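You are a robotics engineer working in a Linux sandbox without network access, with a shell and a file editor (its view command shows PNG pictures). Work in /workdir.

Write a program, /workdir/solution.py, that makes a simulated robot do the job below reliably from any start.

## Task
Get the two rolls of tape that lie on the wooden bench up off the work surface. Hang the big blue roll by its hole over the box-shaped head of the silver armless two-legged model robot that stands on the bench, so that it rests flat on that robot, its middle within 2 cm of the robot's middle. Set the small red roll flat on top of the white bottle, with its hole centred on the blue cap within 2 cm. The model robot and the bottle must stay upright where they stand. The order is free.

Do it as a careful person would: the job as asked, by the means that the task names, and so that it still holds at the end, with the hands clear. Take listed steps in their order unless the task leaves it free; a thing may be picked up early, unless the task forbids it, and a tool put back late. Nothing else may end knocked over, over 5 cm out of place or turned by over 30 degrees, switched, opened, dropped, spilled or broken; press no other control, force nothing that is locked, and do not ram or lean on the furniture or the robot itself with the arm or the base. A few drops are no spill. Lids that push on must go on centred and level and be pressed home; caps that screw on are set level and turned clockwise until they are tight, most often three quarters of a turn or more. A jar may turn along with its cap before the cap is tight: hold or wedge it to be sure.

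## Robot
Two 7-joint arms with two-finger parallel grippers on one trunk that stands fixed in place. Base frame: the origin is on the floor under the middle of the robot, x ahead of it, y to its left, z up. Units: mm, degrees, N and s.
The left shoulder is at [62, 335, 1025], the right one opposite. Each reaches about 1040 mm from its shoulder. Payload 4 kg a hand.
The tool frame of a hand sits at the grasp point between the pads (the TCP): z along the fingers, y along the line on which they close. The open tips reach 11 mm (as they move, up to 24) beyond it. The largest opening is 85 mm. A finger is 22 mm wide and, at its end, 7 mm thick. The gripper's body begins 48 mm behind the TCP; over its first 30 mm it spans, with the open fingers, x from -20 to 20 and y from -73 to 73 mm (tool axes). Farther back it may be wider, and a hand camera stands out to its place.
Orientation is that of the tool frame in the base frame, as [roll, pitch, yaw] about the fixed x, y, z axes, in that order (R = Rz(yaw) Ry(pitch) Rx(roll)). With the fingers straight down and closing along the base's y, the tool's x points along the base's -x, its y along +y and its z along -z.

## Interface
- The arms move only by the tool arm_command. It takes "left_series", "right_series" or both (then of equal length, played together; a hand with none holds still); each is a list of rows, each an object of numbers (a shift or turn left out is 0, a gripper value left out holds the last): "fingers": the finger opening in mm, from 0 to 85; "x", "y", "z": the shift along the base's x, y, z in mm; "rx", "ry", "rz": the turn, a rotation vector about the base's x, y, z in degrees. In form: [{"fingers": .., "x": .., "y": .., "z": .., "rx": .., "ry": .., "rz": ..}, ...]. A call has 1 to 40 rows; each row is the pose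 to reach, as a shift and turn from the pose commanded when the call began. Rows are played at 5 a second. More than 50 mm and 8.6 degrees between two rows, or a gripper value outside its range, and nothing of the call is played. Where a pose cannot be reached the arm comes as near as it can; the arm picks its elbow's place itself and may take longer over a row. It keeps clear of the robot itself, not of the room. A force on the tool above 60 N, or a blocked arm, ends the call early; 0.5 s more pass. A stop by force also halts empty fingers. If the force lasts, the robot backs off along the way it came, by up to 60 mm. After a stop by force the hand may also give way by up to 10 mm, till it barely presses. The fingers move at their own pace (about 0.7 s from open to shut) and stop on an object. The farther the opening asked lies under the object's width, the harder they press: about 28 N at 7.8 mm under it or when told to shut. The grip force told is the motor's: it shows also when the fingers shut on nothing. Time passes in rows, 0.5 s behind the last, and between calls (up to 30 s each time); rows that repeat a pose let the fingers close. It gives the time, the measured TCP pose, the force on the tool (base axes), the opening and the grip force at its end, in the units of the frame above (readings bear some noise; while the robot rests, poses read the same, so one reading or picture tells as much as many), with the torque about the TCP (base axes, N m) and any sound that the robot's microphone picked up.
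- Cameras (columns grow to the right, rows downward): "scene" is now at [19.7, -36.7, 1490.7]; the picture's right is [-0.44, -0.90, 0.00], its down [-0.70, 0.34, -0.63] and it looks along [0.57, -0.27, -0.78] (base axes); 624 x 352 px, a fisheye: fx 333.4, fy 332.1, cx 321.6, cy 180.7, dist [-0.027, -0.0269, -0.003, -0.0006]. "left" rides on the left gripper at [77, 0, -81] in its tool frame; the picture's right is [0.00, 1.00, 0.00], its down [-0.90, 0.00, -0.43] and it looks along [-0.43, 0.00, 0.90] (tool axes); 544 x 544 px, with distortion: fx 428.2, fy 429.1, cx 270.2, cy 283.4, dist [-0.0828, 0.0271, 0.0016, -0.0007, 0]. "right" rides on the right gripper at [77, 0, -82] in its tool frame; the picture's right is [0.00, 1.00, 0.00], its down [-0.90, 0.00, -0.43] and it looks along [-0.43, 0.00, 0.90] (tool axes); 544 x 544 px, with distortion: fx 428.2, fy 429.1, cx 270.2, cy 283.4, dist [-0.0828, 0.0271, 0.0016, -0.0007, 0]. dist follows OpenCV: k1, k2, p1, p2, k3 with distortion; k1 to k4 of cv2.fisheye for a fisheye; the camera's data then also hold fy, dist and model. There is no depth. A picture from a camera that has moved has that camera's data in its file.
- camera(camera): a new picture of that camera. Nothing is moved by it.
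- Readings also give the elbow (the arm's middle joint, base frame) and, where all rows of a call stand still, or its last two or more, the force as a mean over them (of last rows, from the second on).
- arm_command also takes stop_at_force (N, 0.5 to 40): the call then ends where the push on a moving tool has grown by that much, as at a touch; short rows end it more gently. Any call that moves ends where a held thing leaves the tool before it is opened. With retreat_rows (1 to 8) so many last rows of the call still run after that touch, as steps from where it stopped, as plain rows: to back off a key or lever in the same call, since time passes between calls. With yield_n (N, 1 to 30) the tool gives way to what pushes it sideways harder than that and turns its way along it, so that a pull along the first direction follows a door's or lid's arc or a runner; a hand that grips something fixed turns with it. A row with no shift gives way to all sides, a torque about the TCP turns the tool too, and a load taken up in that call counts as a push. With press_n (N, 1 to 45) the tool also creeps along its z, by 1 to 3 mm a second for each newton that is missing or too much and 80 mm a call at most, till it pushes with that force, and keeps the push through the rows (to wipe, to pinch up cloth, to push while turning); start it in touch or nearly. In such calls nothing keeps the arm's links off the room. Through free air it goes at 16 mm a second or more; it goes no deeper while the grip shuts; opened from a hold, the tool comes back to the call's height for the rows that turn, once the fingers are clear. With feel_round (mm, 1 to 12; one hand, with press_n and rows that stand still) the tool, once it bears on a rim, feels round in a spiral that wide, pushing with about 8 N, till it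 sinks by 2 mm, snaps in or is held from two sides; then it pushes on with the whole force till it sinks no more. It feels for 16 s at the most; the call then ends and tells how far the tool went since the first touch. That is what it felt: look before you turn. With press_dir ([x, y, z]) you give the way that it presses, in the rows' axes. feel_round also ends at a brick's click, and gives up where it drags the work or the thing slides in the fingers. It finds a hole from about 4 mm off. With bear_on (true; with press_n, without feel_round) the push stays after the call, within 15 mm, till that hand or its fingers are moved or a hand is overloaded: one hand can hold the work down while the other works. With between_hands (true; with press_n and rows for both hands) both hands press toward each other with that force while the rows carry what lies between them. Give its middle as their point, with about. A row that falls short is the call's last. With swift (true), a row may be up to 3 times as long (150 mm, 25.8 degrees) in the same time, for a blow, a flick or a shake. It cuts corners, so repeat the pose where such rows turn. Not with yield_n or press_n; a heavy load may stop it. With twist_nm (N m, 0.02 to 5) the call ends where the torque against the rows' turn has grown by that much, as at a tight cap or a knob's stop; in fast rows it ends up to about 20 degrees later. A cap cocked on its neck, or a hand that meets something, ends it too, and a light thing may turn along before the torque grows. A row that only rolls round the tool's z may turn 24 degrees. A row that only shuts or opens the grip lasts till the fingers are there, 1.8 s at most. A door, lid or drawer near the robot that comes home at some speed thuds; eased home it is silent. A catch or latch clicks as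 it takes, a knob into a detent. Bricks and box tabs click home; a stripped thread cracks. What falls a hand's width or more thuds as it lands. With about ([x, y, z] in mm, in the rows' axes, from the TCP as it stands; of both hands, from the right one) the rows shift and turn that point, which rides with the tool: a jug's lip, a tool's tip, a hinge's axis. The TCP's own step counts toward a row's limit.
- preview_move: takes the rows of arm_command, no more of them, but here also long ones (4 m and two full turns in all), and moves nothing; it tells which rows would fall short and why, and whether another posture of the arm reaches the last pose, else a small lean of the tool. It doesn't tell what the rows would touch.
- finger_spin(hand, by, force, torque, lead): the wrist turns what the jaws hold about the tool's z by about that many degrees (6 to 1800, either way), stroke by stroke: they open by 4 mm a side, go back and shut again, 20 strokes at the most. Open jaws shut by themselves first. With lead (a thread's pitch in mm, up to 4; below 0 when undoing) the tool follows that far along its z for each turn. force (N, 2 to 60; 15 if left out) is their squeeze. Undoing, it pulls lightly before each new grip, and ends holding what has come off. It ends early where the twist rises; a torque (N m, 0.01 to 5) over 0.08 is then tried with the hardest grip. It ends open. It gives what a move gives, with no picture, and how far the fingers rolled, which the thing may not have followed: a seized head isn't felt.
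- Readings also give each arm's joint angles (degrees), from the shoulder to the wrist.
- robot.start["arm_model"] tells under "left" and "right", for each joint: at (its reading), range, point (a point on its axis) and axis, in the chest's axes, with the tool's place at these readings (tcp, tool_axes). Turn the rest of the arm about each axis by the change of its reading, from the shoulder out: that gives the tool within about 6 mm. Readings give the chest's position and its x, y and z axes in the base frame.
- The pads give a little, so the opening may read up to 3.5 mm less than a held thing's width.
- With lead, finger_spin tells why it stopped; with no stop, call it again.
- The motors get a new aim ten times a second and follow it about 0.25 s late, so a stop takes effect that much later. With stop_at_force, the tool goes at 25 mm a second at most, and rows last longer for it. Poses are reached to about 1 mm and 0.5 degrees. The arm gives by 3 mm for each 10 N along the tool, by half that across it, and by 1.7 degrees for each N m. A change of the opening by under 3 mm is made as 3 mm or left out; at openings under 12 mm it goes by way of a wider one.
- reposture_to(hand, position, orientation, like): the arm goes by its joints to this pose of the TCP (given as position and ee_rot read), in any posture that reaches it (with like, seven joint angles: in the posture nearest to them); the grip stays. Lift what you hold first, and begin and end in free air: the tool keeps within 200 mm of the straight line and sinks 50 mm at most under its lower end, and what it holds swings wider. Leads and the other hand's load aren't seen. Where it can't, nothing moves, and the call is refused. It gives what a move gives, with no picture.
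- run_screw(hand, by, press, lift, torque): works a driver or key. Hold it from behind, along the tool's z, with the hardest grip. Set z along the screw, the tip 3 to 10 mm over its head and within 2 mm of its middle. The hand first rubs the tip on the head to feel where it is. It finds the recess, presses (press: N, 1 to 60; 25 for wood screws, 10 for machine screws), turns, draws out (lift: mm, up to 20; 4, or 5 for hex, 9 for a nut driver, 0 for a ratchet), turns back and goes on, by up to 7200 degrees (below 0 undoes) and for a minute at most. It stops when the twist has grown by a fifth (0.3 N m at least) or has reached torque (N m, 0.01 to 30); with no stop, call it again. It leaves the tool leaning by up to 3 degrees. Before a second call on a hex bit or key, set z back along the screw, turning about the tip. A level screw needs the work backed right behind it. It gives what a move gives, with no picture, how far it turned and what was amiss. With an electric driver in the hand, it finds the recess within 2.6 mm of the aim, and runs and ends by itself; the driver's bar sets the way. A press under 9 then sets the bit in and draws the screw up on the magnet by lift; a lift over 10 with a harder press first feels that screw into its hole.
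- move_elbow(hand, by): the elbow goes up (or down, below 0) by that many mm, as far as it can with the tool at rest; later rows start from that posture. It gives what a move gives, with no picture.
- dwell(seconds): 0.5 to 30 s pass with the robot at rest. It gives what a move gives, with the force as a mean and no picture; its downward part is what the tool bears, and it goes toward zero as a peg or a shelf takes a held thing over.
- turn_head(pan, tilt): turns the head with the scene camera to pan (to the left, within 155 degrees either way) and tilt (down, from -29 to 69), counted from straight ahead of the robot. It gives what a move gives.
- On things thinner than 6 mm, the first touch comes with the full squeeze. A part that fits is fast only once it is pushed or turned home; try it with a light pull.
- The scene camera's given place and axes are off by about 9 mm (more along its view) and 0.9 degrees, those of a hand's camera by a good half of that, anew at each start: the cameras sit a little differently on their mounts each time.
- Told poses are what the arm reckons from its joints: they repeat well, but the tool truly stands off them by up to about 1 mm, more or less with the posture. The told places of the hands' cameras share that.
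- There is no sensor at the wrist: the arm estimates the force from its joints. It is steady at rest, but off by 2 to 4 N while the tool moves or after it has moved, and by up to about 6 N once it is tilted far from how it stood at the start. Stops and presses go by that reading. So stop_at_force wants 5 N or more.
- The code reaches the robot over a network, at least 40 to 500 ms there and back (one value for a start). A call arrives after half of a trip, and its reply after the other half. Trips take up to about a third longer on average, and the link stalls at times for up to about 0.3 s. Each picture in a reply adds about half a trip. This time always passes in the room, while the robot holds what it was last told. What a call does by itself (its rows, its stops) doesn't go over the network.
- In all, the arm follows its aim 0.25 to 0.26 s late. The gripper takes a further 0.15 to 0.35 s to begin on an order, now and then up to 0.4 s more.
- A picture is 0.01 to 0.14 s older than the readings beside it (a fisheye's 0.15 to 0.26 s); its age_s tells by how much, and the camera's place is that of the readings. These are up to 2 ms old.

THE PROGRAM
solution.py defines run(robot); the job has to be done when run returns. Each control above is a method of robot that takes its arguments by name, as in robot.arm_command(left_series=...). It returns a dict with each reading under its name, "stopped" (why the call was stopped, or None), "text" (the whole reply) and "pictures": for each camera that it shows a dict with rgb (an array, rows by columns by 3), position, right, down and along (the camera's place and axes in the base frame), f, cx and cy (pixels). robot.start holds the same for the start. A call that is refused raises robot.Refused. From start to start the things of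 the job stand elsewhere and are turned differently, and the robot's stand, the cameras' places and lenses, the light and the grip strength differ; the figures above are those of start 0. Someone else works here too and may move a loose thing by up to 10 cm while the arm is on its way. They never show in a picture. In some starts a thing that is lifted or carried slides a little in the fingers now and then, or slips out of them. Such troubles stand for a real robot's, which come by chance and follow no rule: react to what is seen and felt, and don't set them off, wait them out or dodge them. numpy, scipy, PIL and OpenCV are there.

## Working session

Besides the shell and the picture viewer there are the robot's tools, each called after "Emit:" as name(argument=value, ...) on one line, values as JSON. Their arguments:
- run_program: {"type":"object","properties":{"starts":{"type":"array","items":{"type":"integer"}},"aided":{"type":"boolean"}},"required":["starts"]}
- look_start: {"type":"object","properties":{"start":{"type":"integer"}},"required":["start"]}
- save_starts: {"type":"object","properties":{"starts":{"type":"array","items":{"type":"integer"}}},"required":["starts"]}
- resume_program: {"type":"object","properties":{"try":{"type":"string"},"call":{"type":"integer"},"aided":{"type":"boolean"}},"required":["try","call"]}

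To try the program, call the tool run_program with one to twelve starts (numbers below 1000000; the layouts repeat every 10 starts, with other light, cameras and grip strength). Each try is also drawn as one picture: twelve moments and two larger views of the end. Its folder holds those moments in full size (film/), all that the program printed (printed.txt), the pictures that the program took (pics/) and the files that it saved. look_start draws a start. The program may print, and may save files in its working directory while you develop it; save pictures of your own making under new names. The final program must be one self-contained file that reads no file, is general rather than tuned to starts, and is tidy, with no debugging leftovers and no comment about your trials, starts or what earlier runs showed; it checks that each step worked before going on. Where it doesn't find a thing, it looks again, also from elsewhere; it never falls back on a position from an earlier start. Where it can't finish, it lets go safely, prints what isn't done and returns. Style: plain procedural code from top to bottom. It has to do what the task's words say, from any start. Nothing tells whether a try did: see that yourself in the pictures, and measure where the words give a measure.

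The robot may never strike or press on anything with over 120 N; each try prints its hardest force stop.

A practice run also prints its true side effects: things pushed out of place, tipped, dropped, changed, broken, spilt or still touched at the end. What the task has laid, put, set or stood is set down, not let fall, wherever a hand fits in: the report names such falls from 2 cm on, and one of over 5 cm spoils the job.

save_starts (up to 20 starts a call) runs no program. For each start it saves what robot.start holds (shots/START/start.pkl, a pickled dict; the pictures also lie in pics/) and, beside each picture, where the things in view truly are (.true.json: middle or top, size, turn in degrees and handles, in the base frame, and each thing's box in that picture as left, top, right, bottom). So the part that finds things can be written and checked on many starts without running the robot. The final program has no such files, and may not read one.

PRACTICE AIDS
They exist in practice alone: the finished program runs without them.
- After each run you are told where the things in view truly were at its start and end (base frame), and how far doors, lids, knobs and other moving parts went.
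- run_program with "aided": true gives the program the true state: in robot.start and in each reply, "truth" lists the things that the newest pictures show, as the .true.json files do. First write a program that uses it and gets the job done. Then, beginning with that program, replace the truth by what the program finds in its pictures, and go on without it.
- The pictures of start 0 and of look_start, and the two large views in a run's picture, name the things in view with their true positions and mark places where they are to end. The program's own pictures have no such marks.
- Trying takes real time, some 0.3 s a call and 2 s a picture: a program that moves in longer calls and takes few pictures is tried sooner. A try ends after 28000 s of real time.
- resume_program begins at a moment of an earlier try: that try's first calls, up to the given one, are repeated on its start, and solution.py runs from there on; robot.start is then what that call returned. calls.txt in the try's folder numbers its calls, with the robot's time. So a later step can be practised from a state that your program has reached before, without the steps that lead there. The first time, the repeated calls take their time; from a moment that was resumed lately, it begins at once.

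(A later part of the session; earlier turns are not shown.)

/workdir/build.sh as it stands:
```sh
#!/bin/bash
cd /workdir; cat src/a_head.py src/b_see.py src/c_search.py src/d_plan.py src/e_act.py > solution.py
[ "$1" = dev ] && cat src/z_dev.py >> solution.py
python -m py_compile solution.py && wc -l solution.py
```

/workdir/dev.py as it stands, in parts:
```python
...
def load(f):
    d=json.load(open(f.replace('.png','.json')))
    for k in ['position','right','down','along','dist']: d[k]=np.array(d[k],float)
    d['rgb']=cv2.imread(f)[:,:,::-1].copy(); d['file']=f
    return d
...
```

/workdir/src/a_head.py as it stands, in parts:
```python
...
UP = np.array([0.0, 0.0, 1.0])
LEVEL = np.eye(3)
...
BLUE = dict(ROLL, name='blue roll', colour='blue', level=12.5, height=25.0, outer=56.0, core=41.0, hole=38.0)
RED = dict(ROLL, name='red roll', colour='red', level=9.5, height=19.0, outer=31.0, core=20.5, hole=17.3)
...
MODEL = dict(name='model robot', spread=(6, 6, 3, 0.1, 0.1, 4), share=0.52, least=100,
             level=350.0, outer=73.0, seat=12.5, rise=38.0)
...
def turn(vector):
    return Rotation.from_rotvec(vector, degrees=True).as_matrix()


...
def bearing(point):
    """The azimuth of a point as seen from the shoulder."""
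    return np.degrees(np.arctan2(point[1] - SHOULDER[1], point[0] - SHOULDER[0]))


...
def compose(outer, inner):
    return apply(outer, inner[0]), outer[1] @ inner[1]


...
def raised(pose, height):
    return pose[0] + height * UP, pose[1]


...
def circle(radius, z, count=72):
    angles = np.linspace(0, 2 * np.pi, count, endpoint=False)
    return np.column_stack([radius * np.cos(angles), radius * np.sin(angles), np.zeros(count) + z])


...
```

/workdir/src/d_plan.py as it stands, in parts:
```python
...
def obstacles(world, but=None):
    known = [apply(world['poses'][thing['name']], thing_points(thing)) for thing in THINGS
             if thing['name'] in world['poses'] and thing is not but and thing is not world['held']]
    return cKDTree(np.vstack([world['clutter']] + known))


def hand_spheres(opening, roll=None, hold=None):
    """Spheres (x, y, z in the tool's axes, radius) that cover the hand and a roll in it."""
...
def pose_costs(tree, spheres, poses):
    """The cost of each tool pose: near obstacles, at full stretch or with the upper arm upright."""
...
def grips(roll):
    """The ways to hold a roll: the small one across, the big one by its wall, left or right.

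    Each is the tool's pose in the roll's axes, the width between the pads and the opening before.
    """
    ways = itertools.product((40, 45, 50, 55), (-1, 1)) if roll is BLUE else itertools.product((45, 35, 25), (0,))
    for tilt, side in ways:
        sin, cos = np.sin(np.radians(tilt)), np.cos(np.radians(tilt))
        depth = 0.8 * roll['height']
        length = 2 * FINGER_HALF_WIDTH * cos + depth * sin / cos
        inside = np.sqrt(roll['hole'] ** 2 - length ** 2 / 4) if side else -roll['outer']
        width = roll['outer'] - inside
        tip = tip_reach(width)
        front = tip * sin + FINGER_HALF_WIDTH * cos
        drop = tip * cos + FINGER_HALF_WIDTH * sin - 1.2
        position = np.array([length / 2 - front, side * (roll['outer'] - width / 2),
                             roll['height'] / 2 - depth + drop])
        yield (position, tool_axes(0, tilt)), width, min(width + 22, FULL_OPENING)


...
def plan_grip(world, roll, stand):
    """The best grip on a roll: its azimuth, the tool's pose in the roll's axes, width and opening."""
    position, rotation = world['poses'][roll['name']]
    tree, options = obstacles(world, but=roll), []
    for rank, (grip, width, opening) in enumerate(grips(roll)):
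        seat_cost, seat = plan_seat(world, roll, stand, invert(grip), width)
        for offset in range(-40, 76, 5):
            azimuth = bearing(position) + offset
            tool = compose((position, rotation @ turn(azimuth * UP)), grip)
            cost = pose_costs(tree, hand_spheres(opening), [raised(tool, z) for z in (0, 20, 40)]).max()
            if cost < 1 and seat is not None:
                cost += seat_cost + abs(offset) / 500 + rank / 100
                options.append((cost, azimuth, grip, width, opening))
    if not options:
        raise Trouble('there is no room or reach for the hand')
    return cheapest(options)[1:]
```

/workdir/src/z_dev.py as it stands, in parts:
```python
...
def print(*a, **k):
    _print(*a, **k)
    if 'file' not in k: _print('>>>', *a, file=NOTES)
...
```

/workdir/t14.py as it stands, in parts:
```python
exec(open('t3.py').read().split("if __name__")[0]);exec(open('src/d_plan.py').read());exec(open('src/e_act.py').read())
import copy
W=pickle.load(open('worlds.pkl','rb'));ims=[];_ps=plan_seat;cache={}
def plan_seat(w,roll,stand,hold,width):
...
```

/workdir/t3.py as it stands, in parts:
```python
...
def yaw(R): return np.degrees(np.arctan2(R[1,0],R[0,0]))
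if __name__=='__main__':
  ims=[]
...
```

View /workdir/v/a.png

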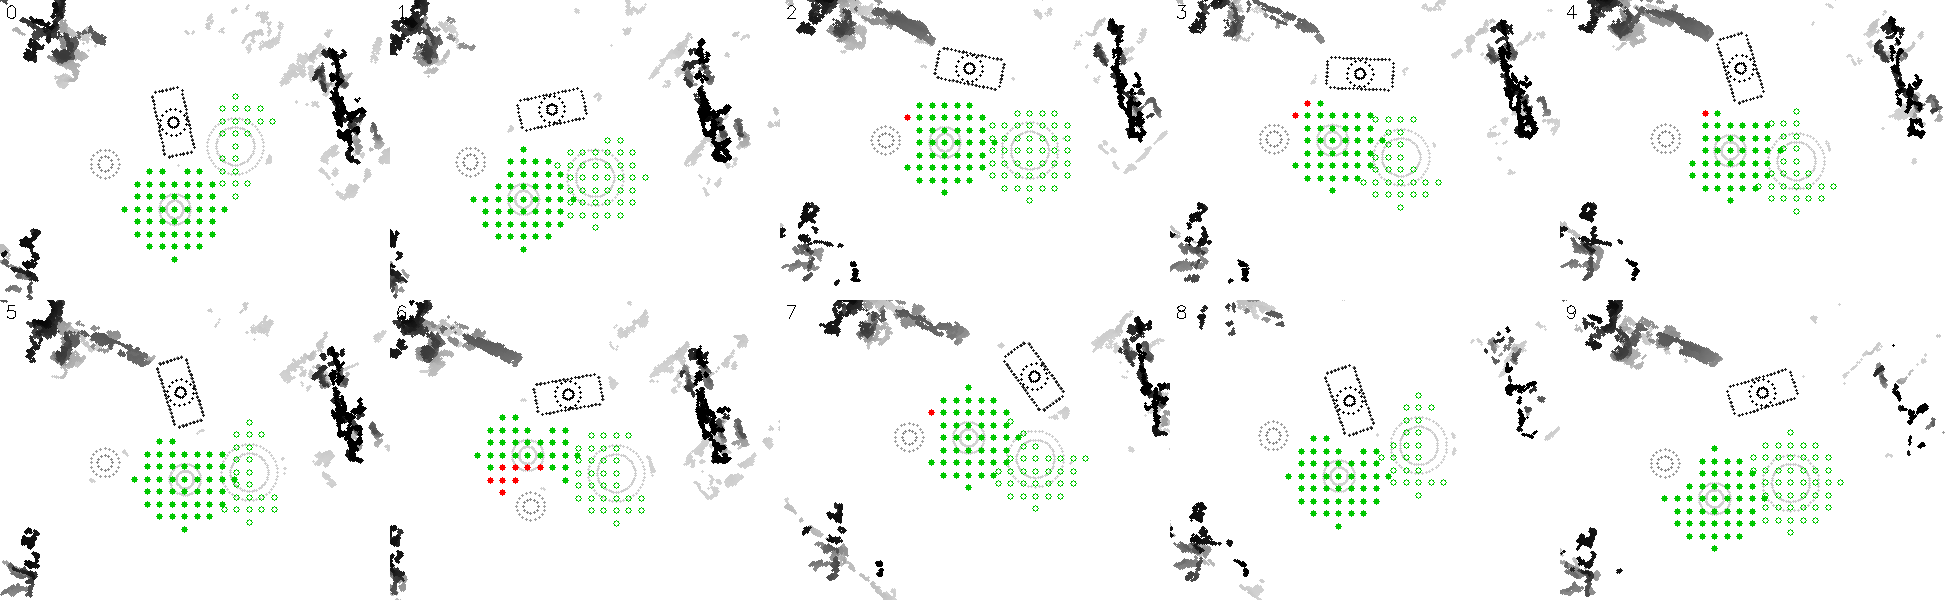

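```bash
cd /workdir && cat > t15.py <<'EOF'
exec(open('t3.py').read().split("if __name__")[0]);exec(open('src/d_plan.py').read().replace('(45, 35, 25)','(50, 45, 35, 25, 15, 5, -5, -15)'));exec(open('src/e_act.py').read())
W=pickle.load(open('worlds.pkl','rb'))
for lay in (6,2,1):
    w=W[lay];b=w['poses']['bottle'][0];tree=obstacles(w,but=RED);print('layout',lay,b.round())
    for d in (61,75,90):
        row=[]
        for a in range(0,360,30):
            p=np.r_[b[:2]+d*np.array([np.cos(np.radians(a)),np.sin(np.radians(a))]),730];best=[]
            for op,tilts,offs in ((84,(45,35,25),range(-40,76,5)),(72,(45,35,25),range(-40,76,5)),(72,(50,45,35,25),range(-70,111,5)),(72,(15,5,-5,-15),range(-70,111,5))):
                c=min(pose_costs(tree,hand_spheres(op),[raised(compose((p,turn((bearing(p)+o)*UP)),g),z) for z in (0,20,40)]).max() for g,wd,_ in grips(RED) if round(np.degrees(np.arcsin(g[1][0,2]))) in tilts for o in offs)
                best.append('+' if c<1 else '.')
            row.append('%d:%s'%(a,''.join(best)))
        print(' ',d,*row)
EOF
python t15.py
```

```text
layout 6 [587.  48. 872.]
  61 0:.... 30:.... 60:.... 90:.... 120:..++ 150:++++ 180:++++ 210:++++ 240:++++ 270:++++ 300:++++ 330:++++
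  75 0:.... 30:.... 60:.... 90:..++ 120:++++ 150:++++ 180:++++ 210:++++ 240:++++ 270:++++ 300:++++ 330:++++
  90 0:++++ 30:...+ 60:..++ 90:..++ 120:++++ 150:++++ 180:++++ 210:++++ 240:++++ 270:++++ 300:++++ 330:++++
layout 2 [719. 118. 871.]
  61 0:.... 30:.... 60:.... 90:.... 120:.... 150:++++ 180:++++ 210:++++ 240:++++ 270:++++ 300:+++. 330:....
  75 0:.... 30:.... 60:.... 90:.... 120:+++. 150:++++ 180:++++ 210:++++ 240:++++ 270:++++ 300:+++. 330:....
  90 0:.... 30:.... 60:.... 90:.... 120:+++. 150:++++ 180:++++ 210:++++ 240:++++ 270:++++ 300:+++. 330:....
layout 1 [676. 169. 871.]
  61 0:.... 30:.... 60:.... 90:.... 120:.... 150:++++ 180:++++ 210:++++ 240:++++ 270:++++ 300:.... 330:....
  75 0:.... 30:.... 60:.... 90:.... 120:+++. 150:++++ 180:++++ 210:++++ 240:++++ 270:++++ 300:.... 330:....
  90 0:.... 30:.... 60:.... 90:.... 120:+++. 150:++++ 180:++++ 210:++++ 240:++++ 270:++++ 300:.... 330:....
```

```bash
cd /workdir && sed -i 's/for offset in range(-40, 76, 5):/for offset in range(-60, 101, 5):/' src/d_plan.py && cat > t16.py <<'EOF'
exec(open('t3.py').read().split("if __name__")[0]);exec(open('src/d_plan.py').read().replace('(45, 35, 25)',sys.argv[2]));exec(open('src/e_act.py').read())
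W=pickle.load(open('worlds.pkl','rb'));ims=[]
def px(p): return int((330-p[1])*.5),int((1000-p[0])*.5)
for lay,b in ((1,(594,62)),(2,(670,0)),(7,(720,40)),(9,(598,19)),(0,(578,-21))):
    w=dict(W[lay],poses=dict(W[lay]['poses']));w['poses']['bottle']=np.r_[b,871.],LEVEL;w['poses'][BLUE['name']]=raised(w['poses'][MODEL['name']],12.5);tree=obstacles(w,but=RED)
    im=np.full((300,390,3),255,np.uint8);low=cKDTree(tree.data[tree.data[:,2]<790][:,:2])
    for p in tree.data[np.argsort(tree.data[:,2])]: cv2.circle(im,px(p),1,(int(max(0,220-(p[2]-720)*.55)),)*3,-1)
    for x,y in itertools.product(range(560,801,30),range(-60,221,30)):
        p=np.array([x,y,730.])
        if low.query(p[:2],k=3)[0][-1]<33: continue
        ok=any(pose_costs(tree,hand_spheres(op),[raised(compose((p,turn((bearing(p)+o)*UP)),g),z) for z in (0,20,40)]).max()<1 for g,wd,op in grips(RED) for o in sorted(range(-60,101,5),key=abs))
        cv2.circle(im,px(p),3,(0,200,0) if ok else (0,0,255),-1)
    ims.append(im)
cv2.imwrite(sys.argv[1],np.hstack(ims))
EOF
(python t16.py v/m1.png "(45,35,25)" & python t16.py v/m2.png "(55,45,35,25,15)"; wait); python -c "
import cv2,numpy as np;cv2.imwrite('v/a.png',np.vstack([cv2.imread('v/m1.png'),cv2.imread('v/m2.png')]))"
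```

```text
(no output)
```

View /workdir/v/a.png

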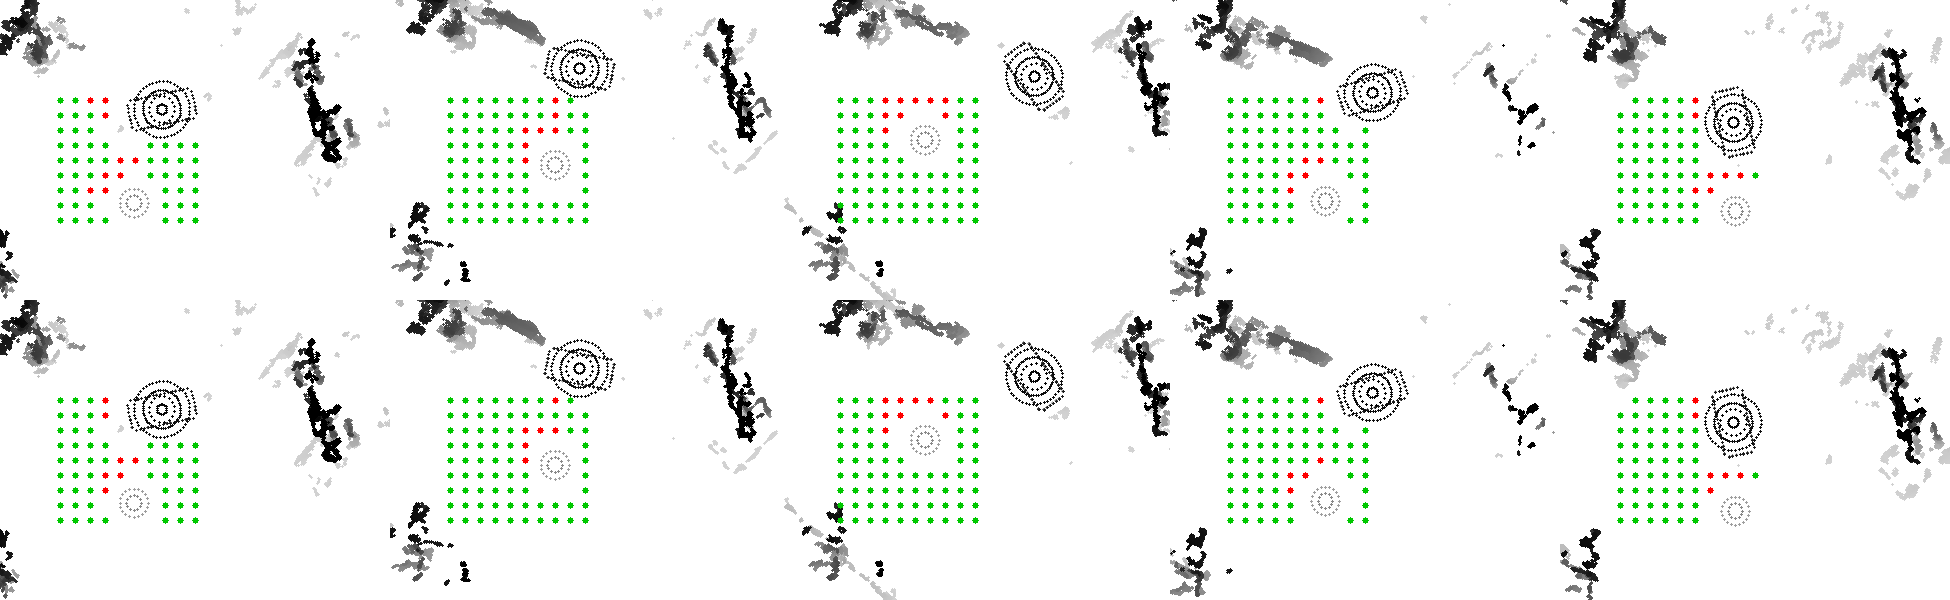

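```bash
cd /workdir && ./build.sh dev
```

```text
1002 solution.py
```

Emit:
run_program(starts=[40,41,42,43,44,45,46,47,48,49], aided=true)

```text
start 40: the program ran to its end; ended at 158 s after 79 calls; force stops 0; side effects: none; picture: runs/012_start40/film.png
truly, at the start (base frame, mm): masking tape middle [705.0, -142.0, 732.0], turned -91.0 degrees; linkage robot middle [752.0, -17.0, 897.0], turned 85.0 degrees; insulating tape middle [578.0, -21.0, 729.0], turned -83.0 degrees; alcohol bottle middle [670.0, 120.0, 794.0], turned -90.0 degrees; stilt robot head middle [426.0, 294.0, 1104.0], turned to -0.0 degrees (shut -60.0, open 60.0); stilt robot left arm middle [324.0, 318.0, 1051.0], turned to -0.0 degrees (shut 0.0, open 100.0); stilt robot middle [426.0, 290.0, 934.0], turned -90.0 degrees; black robot left arm middle [691.0, -383.0, 1095.0], turned to -0.0 degrees (shut 0.0, open 100.0); linkage robot head middle [755.0, -18.0, 1091.0], turned to 0.0 degrees (shut -60.0, open 60.0)
truly, at the end (base frame, mm): masking tape middle [753.0, -13.0, 1082.0], turned -116.0 degrees; linkage robot middle [752.0, -17.0, 897.0], turned 85.0 degrees; insulating tape middle [670.0, 120.0, 851.0], turned -79.0 degrees; alcohol bottle middle [670.0, 120.0, 794.0], turned -90.0 degrees; stilt robot left arm middle [324.0, 318.0, 1051.0], turned to -0.0 degrees (shut 0.0, open 100.0); linkage robot head middle [755.0, -18.0, 1091.0], turned to -0.0 degrees (shut -60.0, open 60.0); stilt robot head middle [426.0, 294.0, 1104.0], turned to -0.0 degrees (shut -60.0, open 60.0); black robot left arm middle [691.0, -383.0, 1095.0], turned to -0.0 degrees (shut 0.0, open 100.0); black robot head middle [795.0, -367.0, 1147.0], turned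 to -0.0 degrees (shut -60.0, open 60.0); stilt robot middle [426.0, 290.0, 934.0], turned -90.0 degrees; black robot right arm middle [898.0, -346.0, 1095.0], turned to -0.0 degrees (shut 0.0, open 100.0); black robot middle [777.0, -369.0, 930.0], turned -90.0 degrees; lid middle [670.0, 120.0, 863.0], turned -90.0 degrees
truly, parts that move: stilt robot head turns from -60 (shut) to 60 (open) degrees: -0 at the start, -0 to -0 on the way, -0 at the end; stilt robot left arm turns from 0 (shut) to 100 (open) degrees: -0 at the start, -0 to -0 on the way, -0 at the end; black robot left arm turns from 0 (shut) to 100 (open) degrees: -0 at the start, -0 to -0 on the way, -0 at the end; linkage robot head turns from -60 (shut) to 60 (open) degrees: 0 at the start, 0 to 0 on the way, -0 at the end; stilt robot right arm turns from 0 (shut) to 100 (open) degrees: -0 at the start, -0 to -0 on the way, -0 at the end; black robot head turns from -60 (shut) to 60 (open) degrees: -0 at the start, -0 to -0 on the way, -0 at the end; black robot right arm turns from 0 (shut) to 100 (open) degrees: -0 at the start, -0 to -0 on the way, -0 at the end; d string tuning peg turns from -180 (shut) to 180 (open) degrees: -0 at the start, -0 to -0 on the way, -0 at the end
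Done: the blue roll is on the model robot
Done: the red roll is on the bottle
pics 31 jmax [ 55  55  69 140  79 101 151]

start 41: the program ran to its end; ended at 147 s after 79 calls; force stops 0; side effects: none; picture: runs/012_start41/film.png
truly, at the start (base frame, mm): masking tape middle [638.0, -80.0, 732.0], turned 167.0 degrees; linkage robot middle [777.0, 3.0, 897.0], turned 175.0 degrees; insulating tape middle [594.0, 62.0, 729.0], turned 38.0 degrees; alcohol bottle middle [670.0, 170.0, 794.0], turned -90.0 degrees; stilt robot head middle [426.0, 344.0, 1104.0], turned to -0.0 degrees (shut -60.0, open 60.0); stilt robot left arm middle [324.0, 368.0, 1051.0], turned to -0.0 degrees (shut 0.0, open 100.0); stilt robot right arm middle [530.0, 325.0, 1051.0], turned to -0.0 degrees (shut 0.0, open 100.0); stilt robot middle [426.0, 340.0, 934.0], turned -90.0 degrees; black robot left arm middle [691.0, -333.0, 1095.0], turned to -0.0 degrees (shut 0.0, open 100.0)
truly, at the end (base frame, mm): masking tape middle [781.0, -2.0, 1082.0], turned 133.0 degrees; linkage robot middle [777.0, 3.0, 897.0], turned 175.0 degrees; insulating tape middle [670.0, 170.0, 851.0], turned 42.0 degrees; alcohol bottle middle [670.0, 170.0, 794.0], turned -90.0 degrees; stilt robot left arm middle [324.0, 368.0, 1051.0], turned to -0.0 degrees (shut 0.0, open 100.0); black robot left arm middle [691.0, -333.0, 1095.0], turned to -0.0 degrees (shut 0.0, open 100.0); linkage robot head middle [778.0, 6.0, 1091.0], turned to -0.0 degrees (shut -60.0, open 60.0); stilt robot head middle [426.0, 344.0, 1104.0], turned to -0.0 degrees (shut -60.0, open 60.0); black robot head middle [795.0, -317.0, 1147.0], turned to -0.0 degrees (shut -60.0, open 60.0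); stilt robot middle [426.0, 340.0, 934.0], turned -90.0 degrees; black robot right arm middle [898.0, -296.0, 1095.0], turned to -0.0 degrees (shut 0.0, open 100.0); stilt robot right arm middle [530.0, 325.0, 1051.0], turned to -0.0 degrees (shut 0.0, open 100.0); black robot middle [777.0, -319.0, 930.0], turned -90.0 degrees
truly, parts that move: stilt robot head turns from -60 (shut) to 60 (open) degrees: -0 at the start, -0 to -0 on the way, -0 at the end; stilt robot left arm turns from 0 (shut) to 100 (open) degrees: -0 at the start, -0 to -0 on the way, -0 at the end; stilt robot right arm turns from 0 (shut) to 100 (open) degrees: -0 at the start, -0 to -0 on the way, -0 at the end; black robot left arm turns from 0 (shut) to 100 (open) degrees: -0 at the start, -0 to -0 on the way, -0 at the end; linkage robot head turns from -60 (shut) to 60 (open) degrees: 0 at the start, 0 to 0 on the way, -0 at the end; black robot head turns from -60 (shut) to 60 (open) degrees: -0 at the start, -0 to -0 on the way, -0 at the end; black robot right arm turns from 0 (shut) to 100 (open) degrees: -0 at the start, -0 to -0 on the way, -0 at the end; d string tuning peg turns from -180 (shut) to 180 (open) degrees: -0 at the start, -0 to -0 on the way, -0 at the end
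Done: the blue roll is on the model robot
Done: the red roll is on the bottle
pics 31 jmax [ 58  65  70 133  79 101 148]

start 42: the program ran to its end; ended at 146 s after 84 calls; force stops 0; side effects: none; picture: runs/012_start42/film.png
truly, at the start (base frame, mm): masking tape middle [700.0, -170.0, 732.0], turned -90.0 degrees; linkage robot middle [862.0, -51.0, 897.0], turned 152.0 degrees; insulating tape middle [714.0, -1.0, 729.0], turned 104.0 degrees; alcohol bottle middle [720.0, 120.0, 794.0], turned -90.0 degrees; stilt robot head middle [476.0, 294.0, 1104.0], turned to -0.0 degrees (shut -60.0, open 60.0); stilt robot left arm middle [374.0, 318.0, 1051.0], turned to -0.0 degrees (shut 0.0, open 100.0); stilt robot middle [476.0, 290.0, 934.0], turned -90.0 degrees; stilt robot right arm middle [580.0, 275.0, 1051.0], turned to -0.0 degrees (shut 0.0, open 100.0)
truly, at the end (base frame, mm): masking tape middle [865.0, -60.0, 1082.0], turned -93.0 degrees; linkage robot middle [862.0, -51.0, 897.0], turned 152.0 degrees; insulating tape middle [720.0, 120.0, 851.0], turned 132.0 degrees; alcohol bottle middle [720.0, 120.0, 794.0], turned -90.0 degrees; stilt robot left arm middle [374.0, 318.0, 1051.0], turned to -0.0 degrees (shut 0.0, open 100.0); stilt robot head middle [476.0, 294.0, 1104.0], turned to -0.0 degrees (shut -60.0, open 60.0); linkage robot head middle [864.0, -49.0, 1091.0], turned to 0.0 degrees (shut -60.0, open 60.0); black robot left arm middle [741.0, -383.0, 1095.0], turned to -0.0 degrees (shut 0.0, open 100.0); black robot head middle [845.0, -367.0, 1147.0], turned to -0.0 degrees (shut -60.0, open 60.0); stilt robot middle [476.0, 290.0, 934.0], turned -90.0 degrees; stilt robot right arm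 middle [580.0, 275.0, 1051.0], turned to -0.0 degrees (shut 0.0, open 100.0)
truly, parts that move: stilt robot head turns from -60 (shut) to 60 (open) degrees: -0 at the start, -0 to -0 on the way, -0 at the end; stilt robot left arm turns from 0 (shut) to 100 (open) degrees: -0 at the start, -0 to -0 on the way, -0 at the end; stilt robot right arm turns from 0 (shut) to 100 (open) degrees: -0 at the start, -0 to -0 on the way, -0 at the end; linkage robot head turns from -60 (shut) to 60 (open) degrees: 0 at the start, 0 to 0 on the way, 0 at the end; black robot head turns from -60 (shut) to 60 (open) degrees: -0 at the start, -0 to -0 on the way, -0 at the end; black robot left arm turns from 0 (shut) to 100 (open) degrees: -0 at the start, -0 to -0 on the way, -0 at the end; black robot right arm turns from 0 (shut) to 100 (open) degrees: -0 at the start, -0 to -0 on the way, -0 at the end; d string tuning peg turns from -180 (shut) to 180 (open) degrees: -0 at the start, -0 to -0 on the way, -0 at the end
red roll: it is not where it was
Done: the blue roll is on the model robot
Done: the red roll is on the bottle
pics 33 jmax [ 55  64  68 129  79 101 150]

start 43: the program ran to its end; ended at 157 s after 84 calls; force stops 0; side effects: none; picture: runs/012_start43/film.png
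truly, at the start (base frame, mm): masking tape middle [684.0, -134.0, 732.0], turned 123.0 degrees; linkage robot middle [850.0, -54.0, 897.0], turned 161.0 degrees; insulating tape middle [715.0, 1.0, 729.0], turned -104.0 degrees; alcohol bottle middle [720.0, 120.0, 794.0], turned -90.0 degrees; stilt robot head middle [476.0, 294.0, 1104.0], turned to -0.0 degrees (shut -60.0, open 60.0); stilt robot left arm middle [374.0, 318.0, 1051.0], turned to -0.0 degrees (shut 0.0, open 100.0); stilt robot middle [476.0, 290.0, 934.0], turned -90.0 degrees; stilt robot right arm middle [580.0, 275.0, 1051.0], turned to -0.0 degrees (shut 0.0, open 100.0)
truly, at the end (base frame, mm): masking tape middle [856.0, -62.0, 1082.0], turned 119.0 degrees; linkage robot middle [850.0, -54.0, 897.0], turned 161.0 degrees; insulating tape middle [720.0, 120.0, 851.0], turned -104.0 degrees; alcohol bottle middle [720.0, 120.0, 794.0], turned -90.0 degrees; stilt robot left arm middle [374.0, 318.0, 1051.0], turned to -0.0 degrees (shut 0.0, open 100.0); linkage robot head middle [851.0, -52.0, 1091.0], turned to 0.0 degrees (shut -60.0, open 60.0); stilt robot head middle [476.0, 294.0, 1104.0], turned to -0.0 degrees (shut -60.0, open 60.0); black robot left arm middle [741.0, -383.0, 1095.0], turned to -0.0 degrees (shut 0.0, open 100.0); black robot head middle [845.0, -367.0, 1147.0], turned to -0.0 degrees (shut -60.0, open 60.0); stilt robot middle [476.0, 290.0, 934.0], turned -90.0 degrees; stilt robot right arm middle [580.0, 275.0, 1051.0], turned to -0.0 degrees (shut 0.0, open 100.0); black robot right arm middle [948.0, -346.0, 1095.0], turned to -0.0 degrees (shut 0.0, open 100.0)
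truly, parts that move: stilt robot head turns from -60 (shut) to 60 (open) degrees: -0 at the start, -0 to -0 on the way, -0 at the end; stilt robot left arm turns from 0 (shut) to 100 (open) degrees: -0 at the start, -0 to -0 on the way, -0 at the end; stilt robot right arm turns from 0 (shut) to 100 (open) degrees: -0 at the start, -0 to -0 on the way, -0 at the end; linkage robot head turns from -60 (shut) to 60 (open) degrees: 0 at the start, 0 to 0 on the way, 0 at the end; black robot left arm turns from 0 (shut) to 100 (open) degrees: -0 at the start, -0 to -0 on the way, -0 at the end; black robot head turns from -60 (shut) to 60 (open) degrees: -0 at the start, -0 to -0 on the way, -0 at the end; black robot right arm turns from 0 (shut) to 100 (open) degrees: -0 at the start, -0 to -0 on the way, -0 at the end; d string tuning peg turns from -180 (shut) to 180 (open) degrees: -0 at the start, -0 to -0 on the way, -0 at the end
red roll: it is not where it was
Done: the blue roll is on the model robot
Done: the red roll is on the bottle
pics 33 jmax [ 55  58  69 129  79 101 148]

start 44: the program ran to its end; ended at 170 s after 79 calls; force stops 0; side effects: none; picture: runs/012_start44/film.png
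truly, at the start (base frame, mm): masking tape middle [675.0, -143.0, 732.0], turned 8.0 degrees; linkage robot middle [865.0, -32.0, 897.0], turned -90.0 degrees; insulating tape middle [694.0, -11.0, 729.0], turned 25.0 degrees; alcohol bottle middle [720.0, 120.0, 794.0], turned -90.0 degrees; stilt robot head middle [476.0, 294.0, 1104.0], turned to -0.0 degrees (shut -60.0, open 60.0); stilt robot left arm middle [374.0, 318.0, 1051.0], turned to -0.0 degrees (shut 0.0, open 100.0); stilt robot middle [476.0, 290.0, 934.0], turned -90.0 degrees
truly, at the end (base frame, mm): masking tape middle [856.0, -23.0, 1082.0], turned 0.0 degrees; linkage robot middle [865.0, -32.0, 897.0], turned -90.0 degrees; insulating tape middle [720.0, 120.0, 850.0], turned 30.0 degrees; alcohol bottle middle [720.0, 120.0, 794.0], turned -90.0 degrees; stilt robot left arm middle [374.0, 318.0, 1051.0], turned to -0.0 degrees (shut 0.0, open 100.0); stilt robot head middle [476.0, 294.0, 1104.0], turned to -0.0 degrees (shut -60.0, open 60.0); linkage robot head middle [862.0, -31.0, 1091.0], turned to 0.0 degrees (shut -60.0, open 60.0); black robot left arm middle [741.0, -383.0, 1095.0], turned to -0.0 degrees (shut 0.0, open 100.0); black robot head middle [845.0, -367.0, 1147.0], turned to -0.0 degrees (shut -60.0, open 60.0); stilt robot middle [476.0, 290.0, 934.0], turned -90.0 degrees
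truly, parts that move: stilt robot head turns from -60 (shut) to 60 (open) degrees: -0 at the start, -0 to -0 on the way, -0 at the end; stilt robot left arm turns from 0 (shut) to 100 (open) degrees: -0 at the start, -0 to -0 on the way, -0 at the end; stilt robot right arm turns from 0 (shut) to 100 (open) degrees: -0 at the start, -0 to -0 on the way, -0 at the end; linkage robot head turns from -60 (shut) to 60 (open) degrees: 0 at the start, 0 to 0 on the way, 0 at the end; black robot head turns from -60 (shut) to 60 (open) degrees: -0 at the start, -0 to -0 on the way, -0 at the end; black robot left arm turns from 0 (shut) to 100 (open) degrees: -0 at the start, -0 to -0 on the way, -0 at the end; black robot right arm turns from 0 (shut) to 100 (open) degrees: -0 at the start, -0 to -0 on the way, -0 at the end; d string tuning peg turns from -180 (shut) to 180 (open) degrees: -0 at the start, -0 to -0 on the way, -0 at the end
Done: the blue roll is on the model robot
Done: the red roll is on the bottle
pics 31 jmax [ 54  58  69 132  79 101 149]

start 45: the program ran to its end; ended at 187 s after 99 calls; force stops 0; side effects: none; picture: runs/012_start45/film.png
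truly, at the start (base frame, mm): masking tape middle [650.0, -170.0, 732.0], turned -90.0 degrees; linkage robot middle [815.0, -32.0, 897.0], turned -90.0 degrees; insulating tape middle [635.0, -42.0, 729.0], turned -170.0 degrees; alcohol bottle middle [670.0, 120.0, 794.0], turned -90.0 degrees; stilt robot head middle [426.0, 294.0, 1104.0], turned to -0.0 degrees (shut -60.0, open 60.0); stilt robot left arm middle [324.0, 318.0, 1051.0], turned to -0.0 degrees (shut 0.0, open 100.0); stilt robot middle [426.0, 290.0, 934.0], turned -90.0 degrees; black robot left arm middle [691.0, -383.0, 1095.0], turned to -0.0 degrees (shut 0.0, open 100.0)
truly, at the end (base frame, mm): masking tape middle [815.0, -39.0, 1082.0], turned -88.0 degrees; linkage robot middle [815.0, -32.0, 897.0], turned -90.0 degrees; insulating tape middle [670.0, 119.0, 851.0], turned -159.0 degrees; alcohol bottle middle [670.0, 120.0, 794.0], turned -90.0 degrees; stilt robot left arm middle [324.0, 318.0, 1051.0], turned to -0.0 degrees (shut 0.0, open 100.0); stilt robot head middle [426.0, 294.0, 1104.0], turned to -0.0 degrees (shut -60.0, open 60.0); linkage robot head middle [812.0, -31.0, 1091.0], turned to 0.0 degrees (shut -60.0, open 60.0); black robot left arm middle [691.0, -383.0, 1095.0], turned to -0.0 degrees (shut 0.0, open 100.0); black robot head middle [795.0, -367.0, 1147.0], turned to -0.0 degrees (shut -60.0, open 60.0); stilt robot middle [426.0, 290.0, 934.0], turned -90.0 degrees; black robot right arm middle [898.0, -346.0, 1095.0], turned to -0.0 degrees (shut 0.0, open 100.0); black robot middle [777.0, -369.0, 930.0], turned -90.0 degrees; lid middle [670.0, 120.0, 863.0], turned -90.0 degrees
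truly, parts that move: stilt robot head turns from -60 (shut) to 60 (open) degrees: -0 at the start, -0 to -0 on the way, -0 at the end; stilt robot left arm turns from 0 (shut) to 100 (open) degrees: -0 at the start, -0 to -0 on the way, -0 at the end; black robot left arm turns from 0 (shut) to 100 (open) degrees: -0 at the start, -0 to -0 on the way, -0 at the end; linkage robot head turns from -60 (shut) to 60 (open) degrees: 0 at the start, 0 to 0 on the way, 0 at the end; stilt robot right arm turns from 0 (shut) to 100 (open) degrees: -0 at the start, -0 to -0 on the way, -0 at the end; black robot head turns from -60 (shut) to 60 (open) degrees: -0 at the start, -0 to -0 on the way, -0 at the end; black robot right arm turns from 0 (shut) to 100 (open) degrees: -0 at the start, -0 to -0 on the way, -0 at the end; d string tuning peg turns from -180 (shut) to 180 (open) degrees: -0 at the start, -0 to -0 on the way, -0 at the end
blue roll: it slipped out of the fingers
red roll: it slipped out of the fingers
Done: the blue roll is on the model robot
Done: the red roll is on the bottle
pics 37 jmax [ 54  56  70 139  79 106 148]

start 46: the program ran to its end; ended at 150 s after 79 calls; force stops 0; side effects: none; picture: runs/012_start46/film.png
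truly, at the start (base frame, mm): masking tape middle [650.0, -120.0, 732.0], turned -90.0 degrees; linkage robot middle [810.0, -23.0, 897.0], turned -7.0 degrees; insulating tape middle [684.0, 56.0, 729.0], turned 137.0 degrees; alcohol bottle middle [585.0, 52.0, 794.0], turned -42.0 degrees; stilt robot head middle [426.0, 344.0, 1104.0], turned to -0.0 degrees (shut -60.0, open 60.0); stilt robot left arm middle [324.0, 368.0, 1051.0], turned to -0.0 degrees (shut 0.0, open 100.0); stilt robot middle [426.0, 340.0, 934.0], turned -90.0 degrees; black robot left arm middle [691.0, -333.0, 1095.0], turned to -0.0 degrees (shut 0.0, open 100.0); lid middle [585.0, 52.0, 863.0], turned -42.0 degrees
truly, at the end (base frame, mm): masking tape middle [807.0, -35.0, 1082.0], turned -51.0 degrees; linkage robot middle [810.0, -23.0, 897.0], turned -7.0 degrees; insulating tape middle [585.0, 52.0, 851.0], turned 74.0 degrees; alcohol bottle middle [585.0, 52.0, 794.0], turned -42.0 degrees; stilt robot left arm middle [324.0, 368.0, 1051.0], turned to -0.0 degrees (shut 0.0, open 100.0); black robot left arm middle [691.0, -333.0, 1095.0], turned to -0.0 degrees (shut 0.0, open 100.0); stilt robot head middle [426.0, 344.0, 1104.0], turned to -0.0 degrees (shut -60.0, open 60.0); linkage robot head middle [809.0, -26.0, 1091.0], turned to 0.0 degrees (shut -60.0, open 60.0); black robot head middle [795.0, -317.0, 1147.0], turned to -0.0 degrees (shut -60.0, open 60.0); stilt robot middle [426.0, 340.0, 934.0], turned -90.0 degrees; black robot right arm middle [898.0, -296.0, 1095.0], turned to -0.0 degrees (shut 0.0, open 100.0); lid middle [585.0, 52.0, 863.0], turned -42.0 degrees; black robot middle [777.0, -319.0, 930.0], turned -90.0 degrees
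truly, parts that move: stilt robot head turns from -60 (shut) to 60 (open) degrees: -0 at the start, -0 to -0 on the way, -0 at the end; stilt robot left arm turns from 0 (shut) to 100 (open) degrees: -0 at the start, -0 to -0 on the way, -0 at the end; black robot left arm turns from 0 (shut) to 100 (open) degrees: -0 at the start, -0 to -0 on the way, -0 at the end; black robot head turns from -60 (shut) to 60 (open) degrees: -0 at the start, -0 to -0 on the way, -0 at the end; linkage robot head turns from -60 (shut) to 60 (open) degrees: 0 at the start, 0 to 0 on the way, 0 at the end; stilt robot right arm turns from 0 (shut) to 100 (open) degrees: -0 at the start, -0 to -0 on the way, -0 at the end; black robot right arm turns from 0 (shut) to 100 (open) degrees: -0 at the start, -0 to -0 on the way, -0 at the end; d string tuning peg turns from -180 (shut) to 180 (open) degrees: -0 at the start, -0 to -0 on the way, -0 at the end
Done: the blue roll is on the model robot
Done: the red roll is on the bottle
pics 31 jmax [ 75  76  75 134 128 102 144]

start 47: the program ran to its end; ended at 162 s after 79 calls; force stops 0; side effects: none; picture: runs/012_start47/film.png
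truly, at the start (base frame, mm): masking tape middle [677.0, -182.0, 732.0], turned -88.0 degrees; linkage robot middle [842.0, -179.0, 897.0], turned 109.0 degrees; insulating tape middle [718.0, -49.0, 729.0], turned 150.0 degrees; alcohol bottle middle [720.0, 70.0, 794.0], turned -90.0 degrees; stilt robot head middle [476.0, 244.0, 1104.0], turned to -0.0 degrees (shut -60.0, open 60.0); stilt robot left arm middle [374.0, 268.0, 1051.0], turned to -0.0 degrees (shut 0.0, open 100.0); stilt robot middle [476.0, 240.0, 934.0], turned -90.0 degrees; stilt robot right arm middle [580.0, 225.0, 1051.0], turned to -0.0 degrees (shut 0.0, open 100.0)
truly, at the end (base frame, mm): masking tape middle [841.0, -171.0, 1082.0], turned -81.0 degrees; linkage robot middle [842.0, -179.0, 897.0], turned 109.0 degrees; insulating tape middle [720.0, 69.0, 851.0], turned 162.0 degrees; alcohol bottle middle [720.0, 70.0, 794.0], turned -90.0 degrees; stilt robot left arm middle [374.0, 268.0, 1051.0], turned to -0.0 degrees (shut 0.0, open 100.0); linkage robot head middle [845.0, -179.0, 1091.0], turned to -0.0 degrees (shut -60.0, open 60.0); stilt robot head middle [476.0, 244.0, 1104.0], turned to -0.0 degrees (shut -60.0, open 60.0); black robot left arm middle [741.0, -433.0, 1095.0], turned to -0.0 degrees (shut 0.0, open 100.0); black robot head middle [845.0, -417.0, 1147.0], turned to -0.0 degrees (shut -60.0, open 60.0); stilt robot right arm middle [580.0, 225.0, 1051.0], turned to -0.0 degrees (shut 0.0, open 100.0); stilt robot middle [476.0, 240.0, 934.0], turned -90.0 degrees; lid middle [720.0, 70.0, 863.0], turned -90.0 degrees
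truly, parts that move: stilt robot head turns from -60 (shut) to 60 (open) degrees: -0 at the start, -0 to -0 on the way, -0 at the end; stilt robot left arm turns from 0 (shut) to 100 (open) degrees: -0 at the start, -0 to -0 on the way, -0 at the end; stilt robot right arm turns from 0 (shut) to 100 (open) degrees: -0 at the start, -0 to -0 on the way, -0 at the end; linkage robot head turns from -60 (shut) to 60 (open) degrees: 0 at the start, 0 to 0 on the way, -0 at the end; black robot left arm turns from 0 (shut) to 100 (open) degrees: -0 at the start, -0 to -0 on the way, -0 at the end; black robot head turns from -60 (shut) to 60 (open) degrees: -0 at the start, -0 to -0 on the way, -0 at the end; d string tuning peg turns from -180 (shut) to 180 (open) degrees: -0 at the start, -0 to -0 on the way, -0 at the end; a string tuning peg turns from -180 (shut) to 180 (open) degrees: 0 at the start, 0 to 0 on the way, 0 at the end
Done: the blue roll is on the model robot
Done: the red roll is on the bottle
pics 31 jmax [ 54  59  70 133  79 101 148]

start 48: the program ran to its end; ended at 182 s after 89 calls; force stops 0; side effects: none; picture: runs/012_start48/film.png
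truly, at the start (base frame, mm): masking tape middle [700.0, -170.0, 732.0], turned -90.0 degrees; linkage robot middle [797.0, -31.0, 897.0], turned -88.0 degrees; insulating tape middle [638.0, -12.0, 729.0], turned -51.0 degrees; alcohol bottle middle [720.0, 120.0, 794.0], turned -90.0 degrees; stilt robot head middle [476.0, 294.0, 1104.0], turned to -0.0 degrees (shut -60.0, open 60.0); stilt robot left arm middle [374.0, 318.0, 1051.0], turned to -0.0 degrees (shut 0.0, open 100.0); stilt robot right arm middle [580.0, 275.0, 1051.0], turned to -0.0 degrees (shut 0.0, open 100.0); stilt robot middle [476.0, 290.0, 934.0], turned -90.0 degrees
truly, at the end (base frame, mm): masking tape middle [797.0, -37.0, 1082.0], turned -85.0 degrees; linkage robot middle [797.0, -31.0, 897.0], turned -88.0 degrees; insulating tape middle [720.0, 119.0, 851.0], turned -43.0 degrees; alcohol bottle middle [720.0, 120.0, 794.0], turned -90.0 degrees; linkage robot head middle [794.0, -31.0, 1091.0], turned to 0.0 degrees (shut -60.0, open 60.0); stilt robot left arm middle [374.0, 318.0, 1051.0], turned to -0.0 degrees (shut 0.0, open 100.0); stilt robot head middle [476.0, 294.0, 1104.0], turned to -0.0 degrees (shut -60.0, open 60.0); black robot left arm middle [741.0, -383.0, 1095.0], turned to -0.0 degrees (shut 0.0, open 100.0); black robot head middle [845.0, -367.0, 1147.0], turned to -0.0 degrees (shut -60.0, open 60.0); stilt robot middle [476.0, 290.0, 934.0], turned -90.0 degrees; stilt robot right arm middle [580.0, 275.0, 1051.0], turned to -0.0 degrees (shut 0.0, open 100.0); black robot right arm middle [948.0, -346.0, 1095.0], turned to -0.0 degrees (shut 0.0, open 100.0)
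truly, parts that move: stilt robot head turns from -60 (shut) to 60 (open) degrees: -0 at the start, -0 to -0 on the way, -0 at the end; stilt robot left arm turns from 0 (shut) to 100 (open) degrees: -0 at the start, -0 to -0 on the way, -0 at the end; stilt robot right arm turns from 0 (shut) to 100 (open) degrees: -0 at the start, -0 to -0 on the way, -0 at the end; linkage robot head turns from -60 (shut) to 60 (open) degrees: 0 at the start, 0 to 0 on the way, 0 at the end; black robot left arm turns from 0 (shut) to 100 (open) degrees: -0 at the start, -0 to -0 on the way, -0 at the end; black robot head turns from -60 (shut) to 60 (open) degrees: -0 at the start, -0 to -0 on the way, -0 at the end; black robot right arm turns from 0 (shut) to 100 (open) degrees: -0 at the start, -0 to -0 on the way, -0 at the end; d string tuning peg turns from -180 (shut) to 180 (open) degrees: -0 at the start, -0 to -0 on the way, -0 at the end
red roll: it slipped out of the fingers
Done: the blue roll is on the model robot
Done: the red roll is on the bottle
pics 34 jmax [ 54  56  70 130  79 101 147]

start 49: the program ran to its end; ended at 141 s after 79 calls; force stops 0; side effects: none; picture: runs/012_start49/film.png
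truly, at the start (base frame, mm): masking tape middle [630.0, -133.0, 732.0], turned -37.0 degrees; linkage robot middle [813.0, -78.0, 897.0], turned -180.0 degrees; insulating tape middle [598.0, 19.0, 729.0], turned 123.0 degrees; alcohol bottle middle [670.0, 120.0, 794.0], turned -90.0 degrees; stilt robot head middle [426.0, 294.0, 1104.0], turned to -0.0 degrees (shut -60.0, open 60.0); stilt robot left arm middle [324.0, 318.0, 1051.0], turned to -0.0 degrees (shut 0.0, open 100.0); stilt robot middle [426.0, 290.0, 934.0], turned -90.0 degrees
truly, at the end (base frame, mm): masking tape middle [812.0, -69.0, 1082.0], turned -37.0 degrees; linkage robot middle [813.0, -78.0, 897.0], turned -180.0 degrees; insulating tape middle [670.0, 119.0, 850.0], turned 120.0 degrees; alcohol bottle middle [670.0, 120.0, 794.0], turned -90.0 degrees; stilt robot left arm middle [324.0, 318.0, 1051.0], turned to -0.0 degrees (shut 0.0, open 100.0); linkage robot head middle [814.0, -75.0, 1091.0], turned to 0.0 degrees (shut -60.0, open 60.0); stilt robot head middle [426.0, 294.0, 1104.0], turned to -0.0 degrees (shut -60.0, open 60.0); black robot left arm middle [691.0, -383.0, 1095.0], turned to -0.0 degrees (shut 0.0, open 100.0); black robot head middle [795.0, -367.0, 1147.0], turned to -0.0 degrees (shut -60.0, open 60.0); stilt robot middle [426.0, 290.0, 934.0], turned -90.0 degrees; black robot middle [777.0, -369.0, 930.0], turned -90.0 degrees; lid middle [670.0, 120.0, 863.0], turned -90.0 degrees
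truly, parts that move: stilt robot head turns from -60 (shut) to 60 (open) degrees: -0 at the start, -0 to -0 on the way, -0 at the end; stilt robot left arm turns from 0 (shut) to 100 (open) degrees: -0 at the start, -0 to -0 on the way, -0 at the end; linkage robot head turns from -60 (shut) to 60 (open) degrees: 0 at the start, 0 to 0 on the way, 0 at the end; stilt robot right arm turns from 0 (shut) to 100 (open) degrees: -0 at the start, -0 to -0 on the way, -0 at the end; black robot left arm turns from 0 (shut) to 100 (open) degrees: -0 at the start, -0 to -0 on the way, -0 at the end; black robot head turns from -60 (shut) to 60 (open) degrees: -0 at the start, -0 to -0 on the way, -0 at the end; black robot right arm turns from 0 (shut) to 100 (open) degrees: -0 at the start, -0 to -0 on the way, -0 at the end; d string tuning peg turns from -180 (shut) to 180 (open) degrees: -0 at the start, -0 to -0 on the way, -0 at the end
Done: the blue roll is on the model robot
Done: the red roll is on the bottle
pics 31 jmax [ 54  54  70 140  79 102 145]
```

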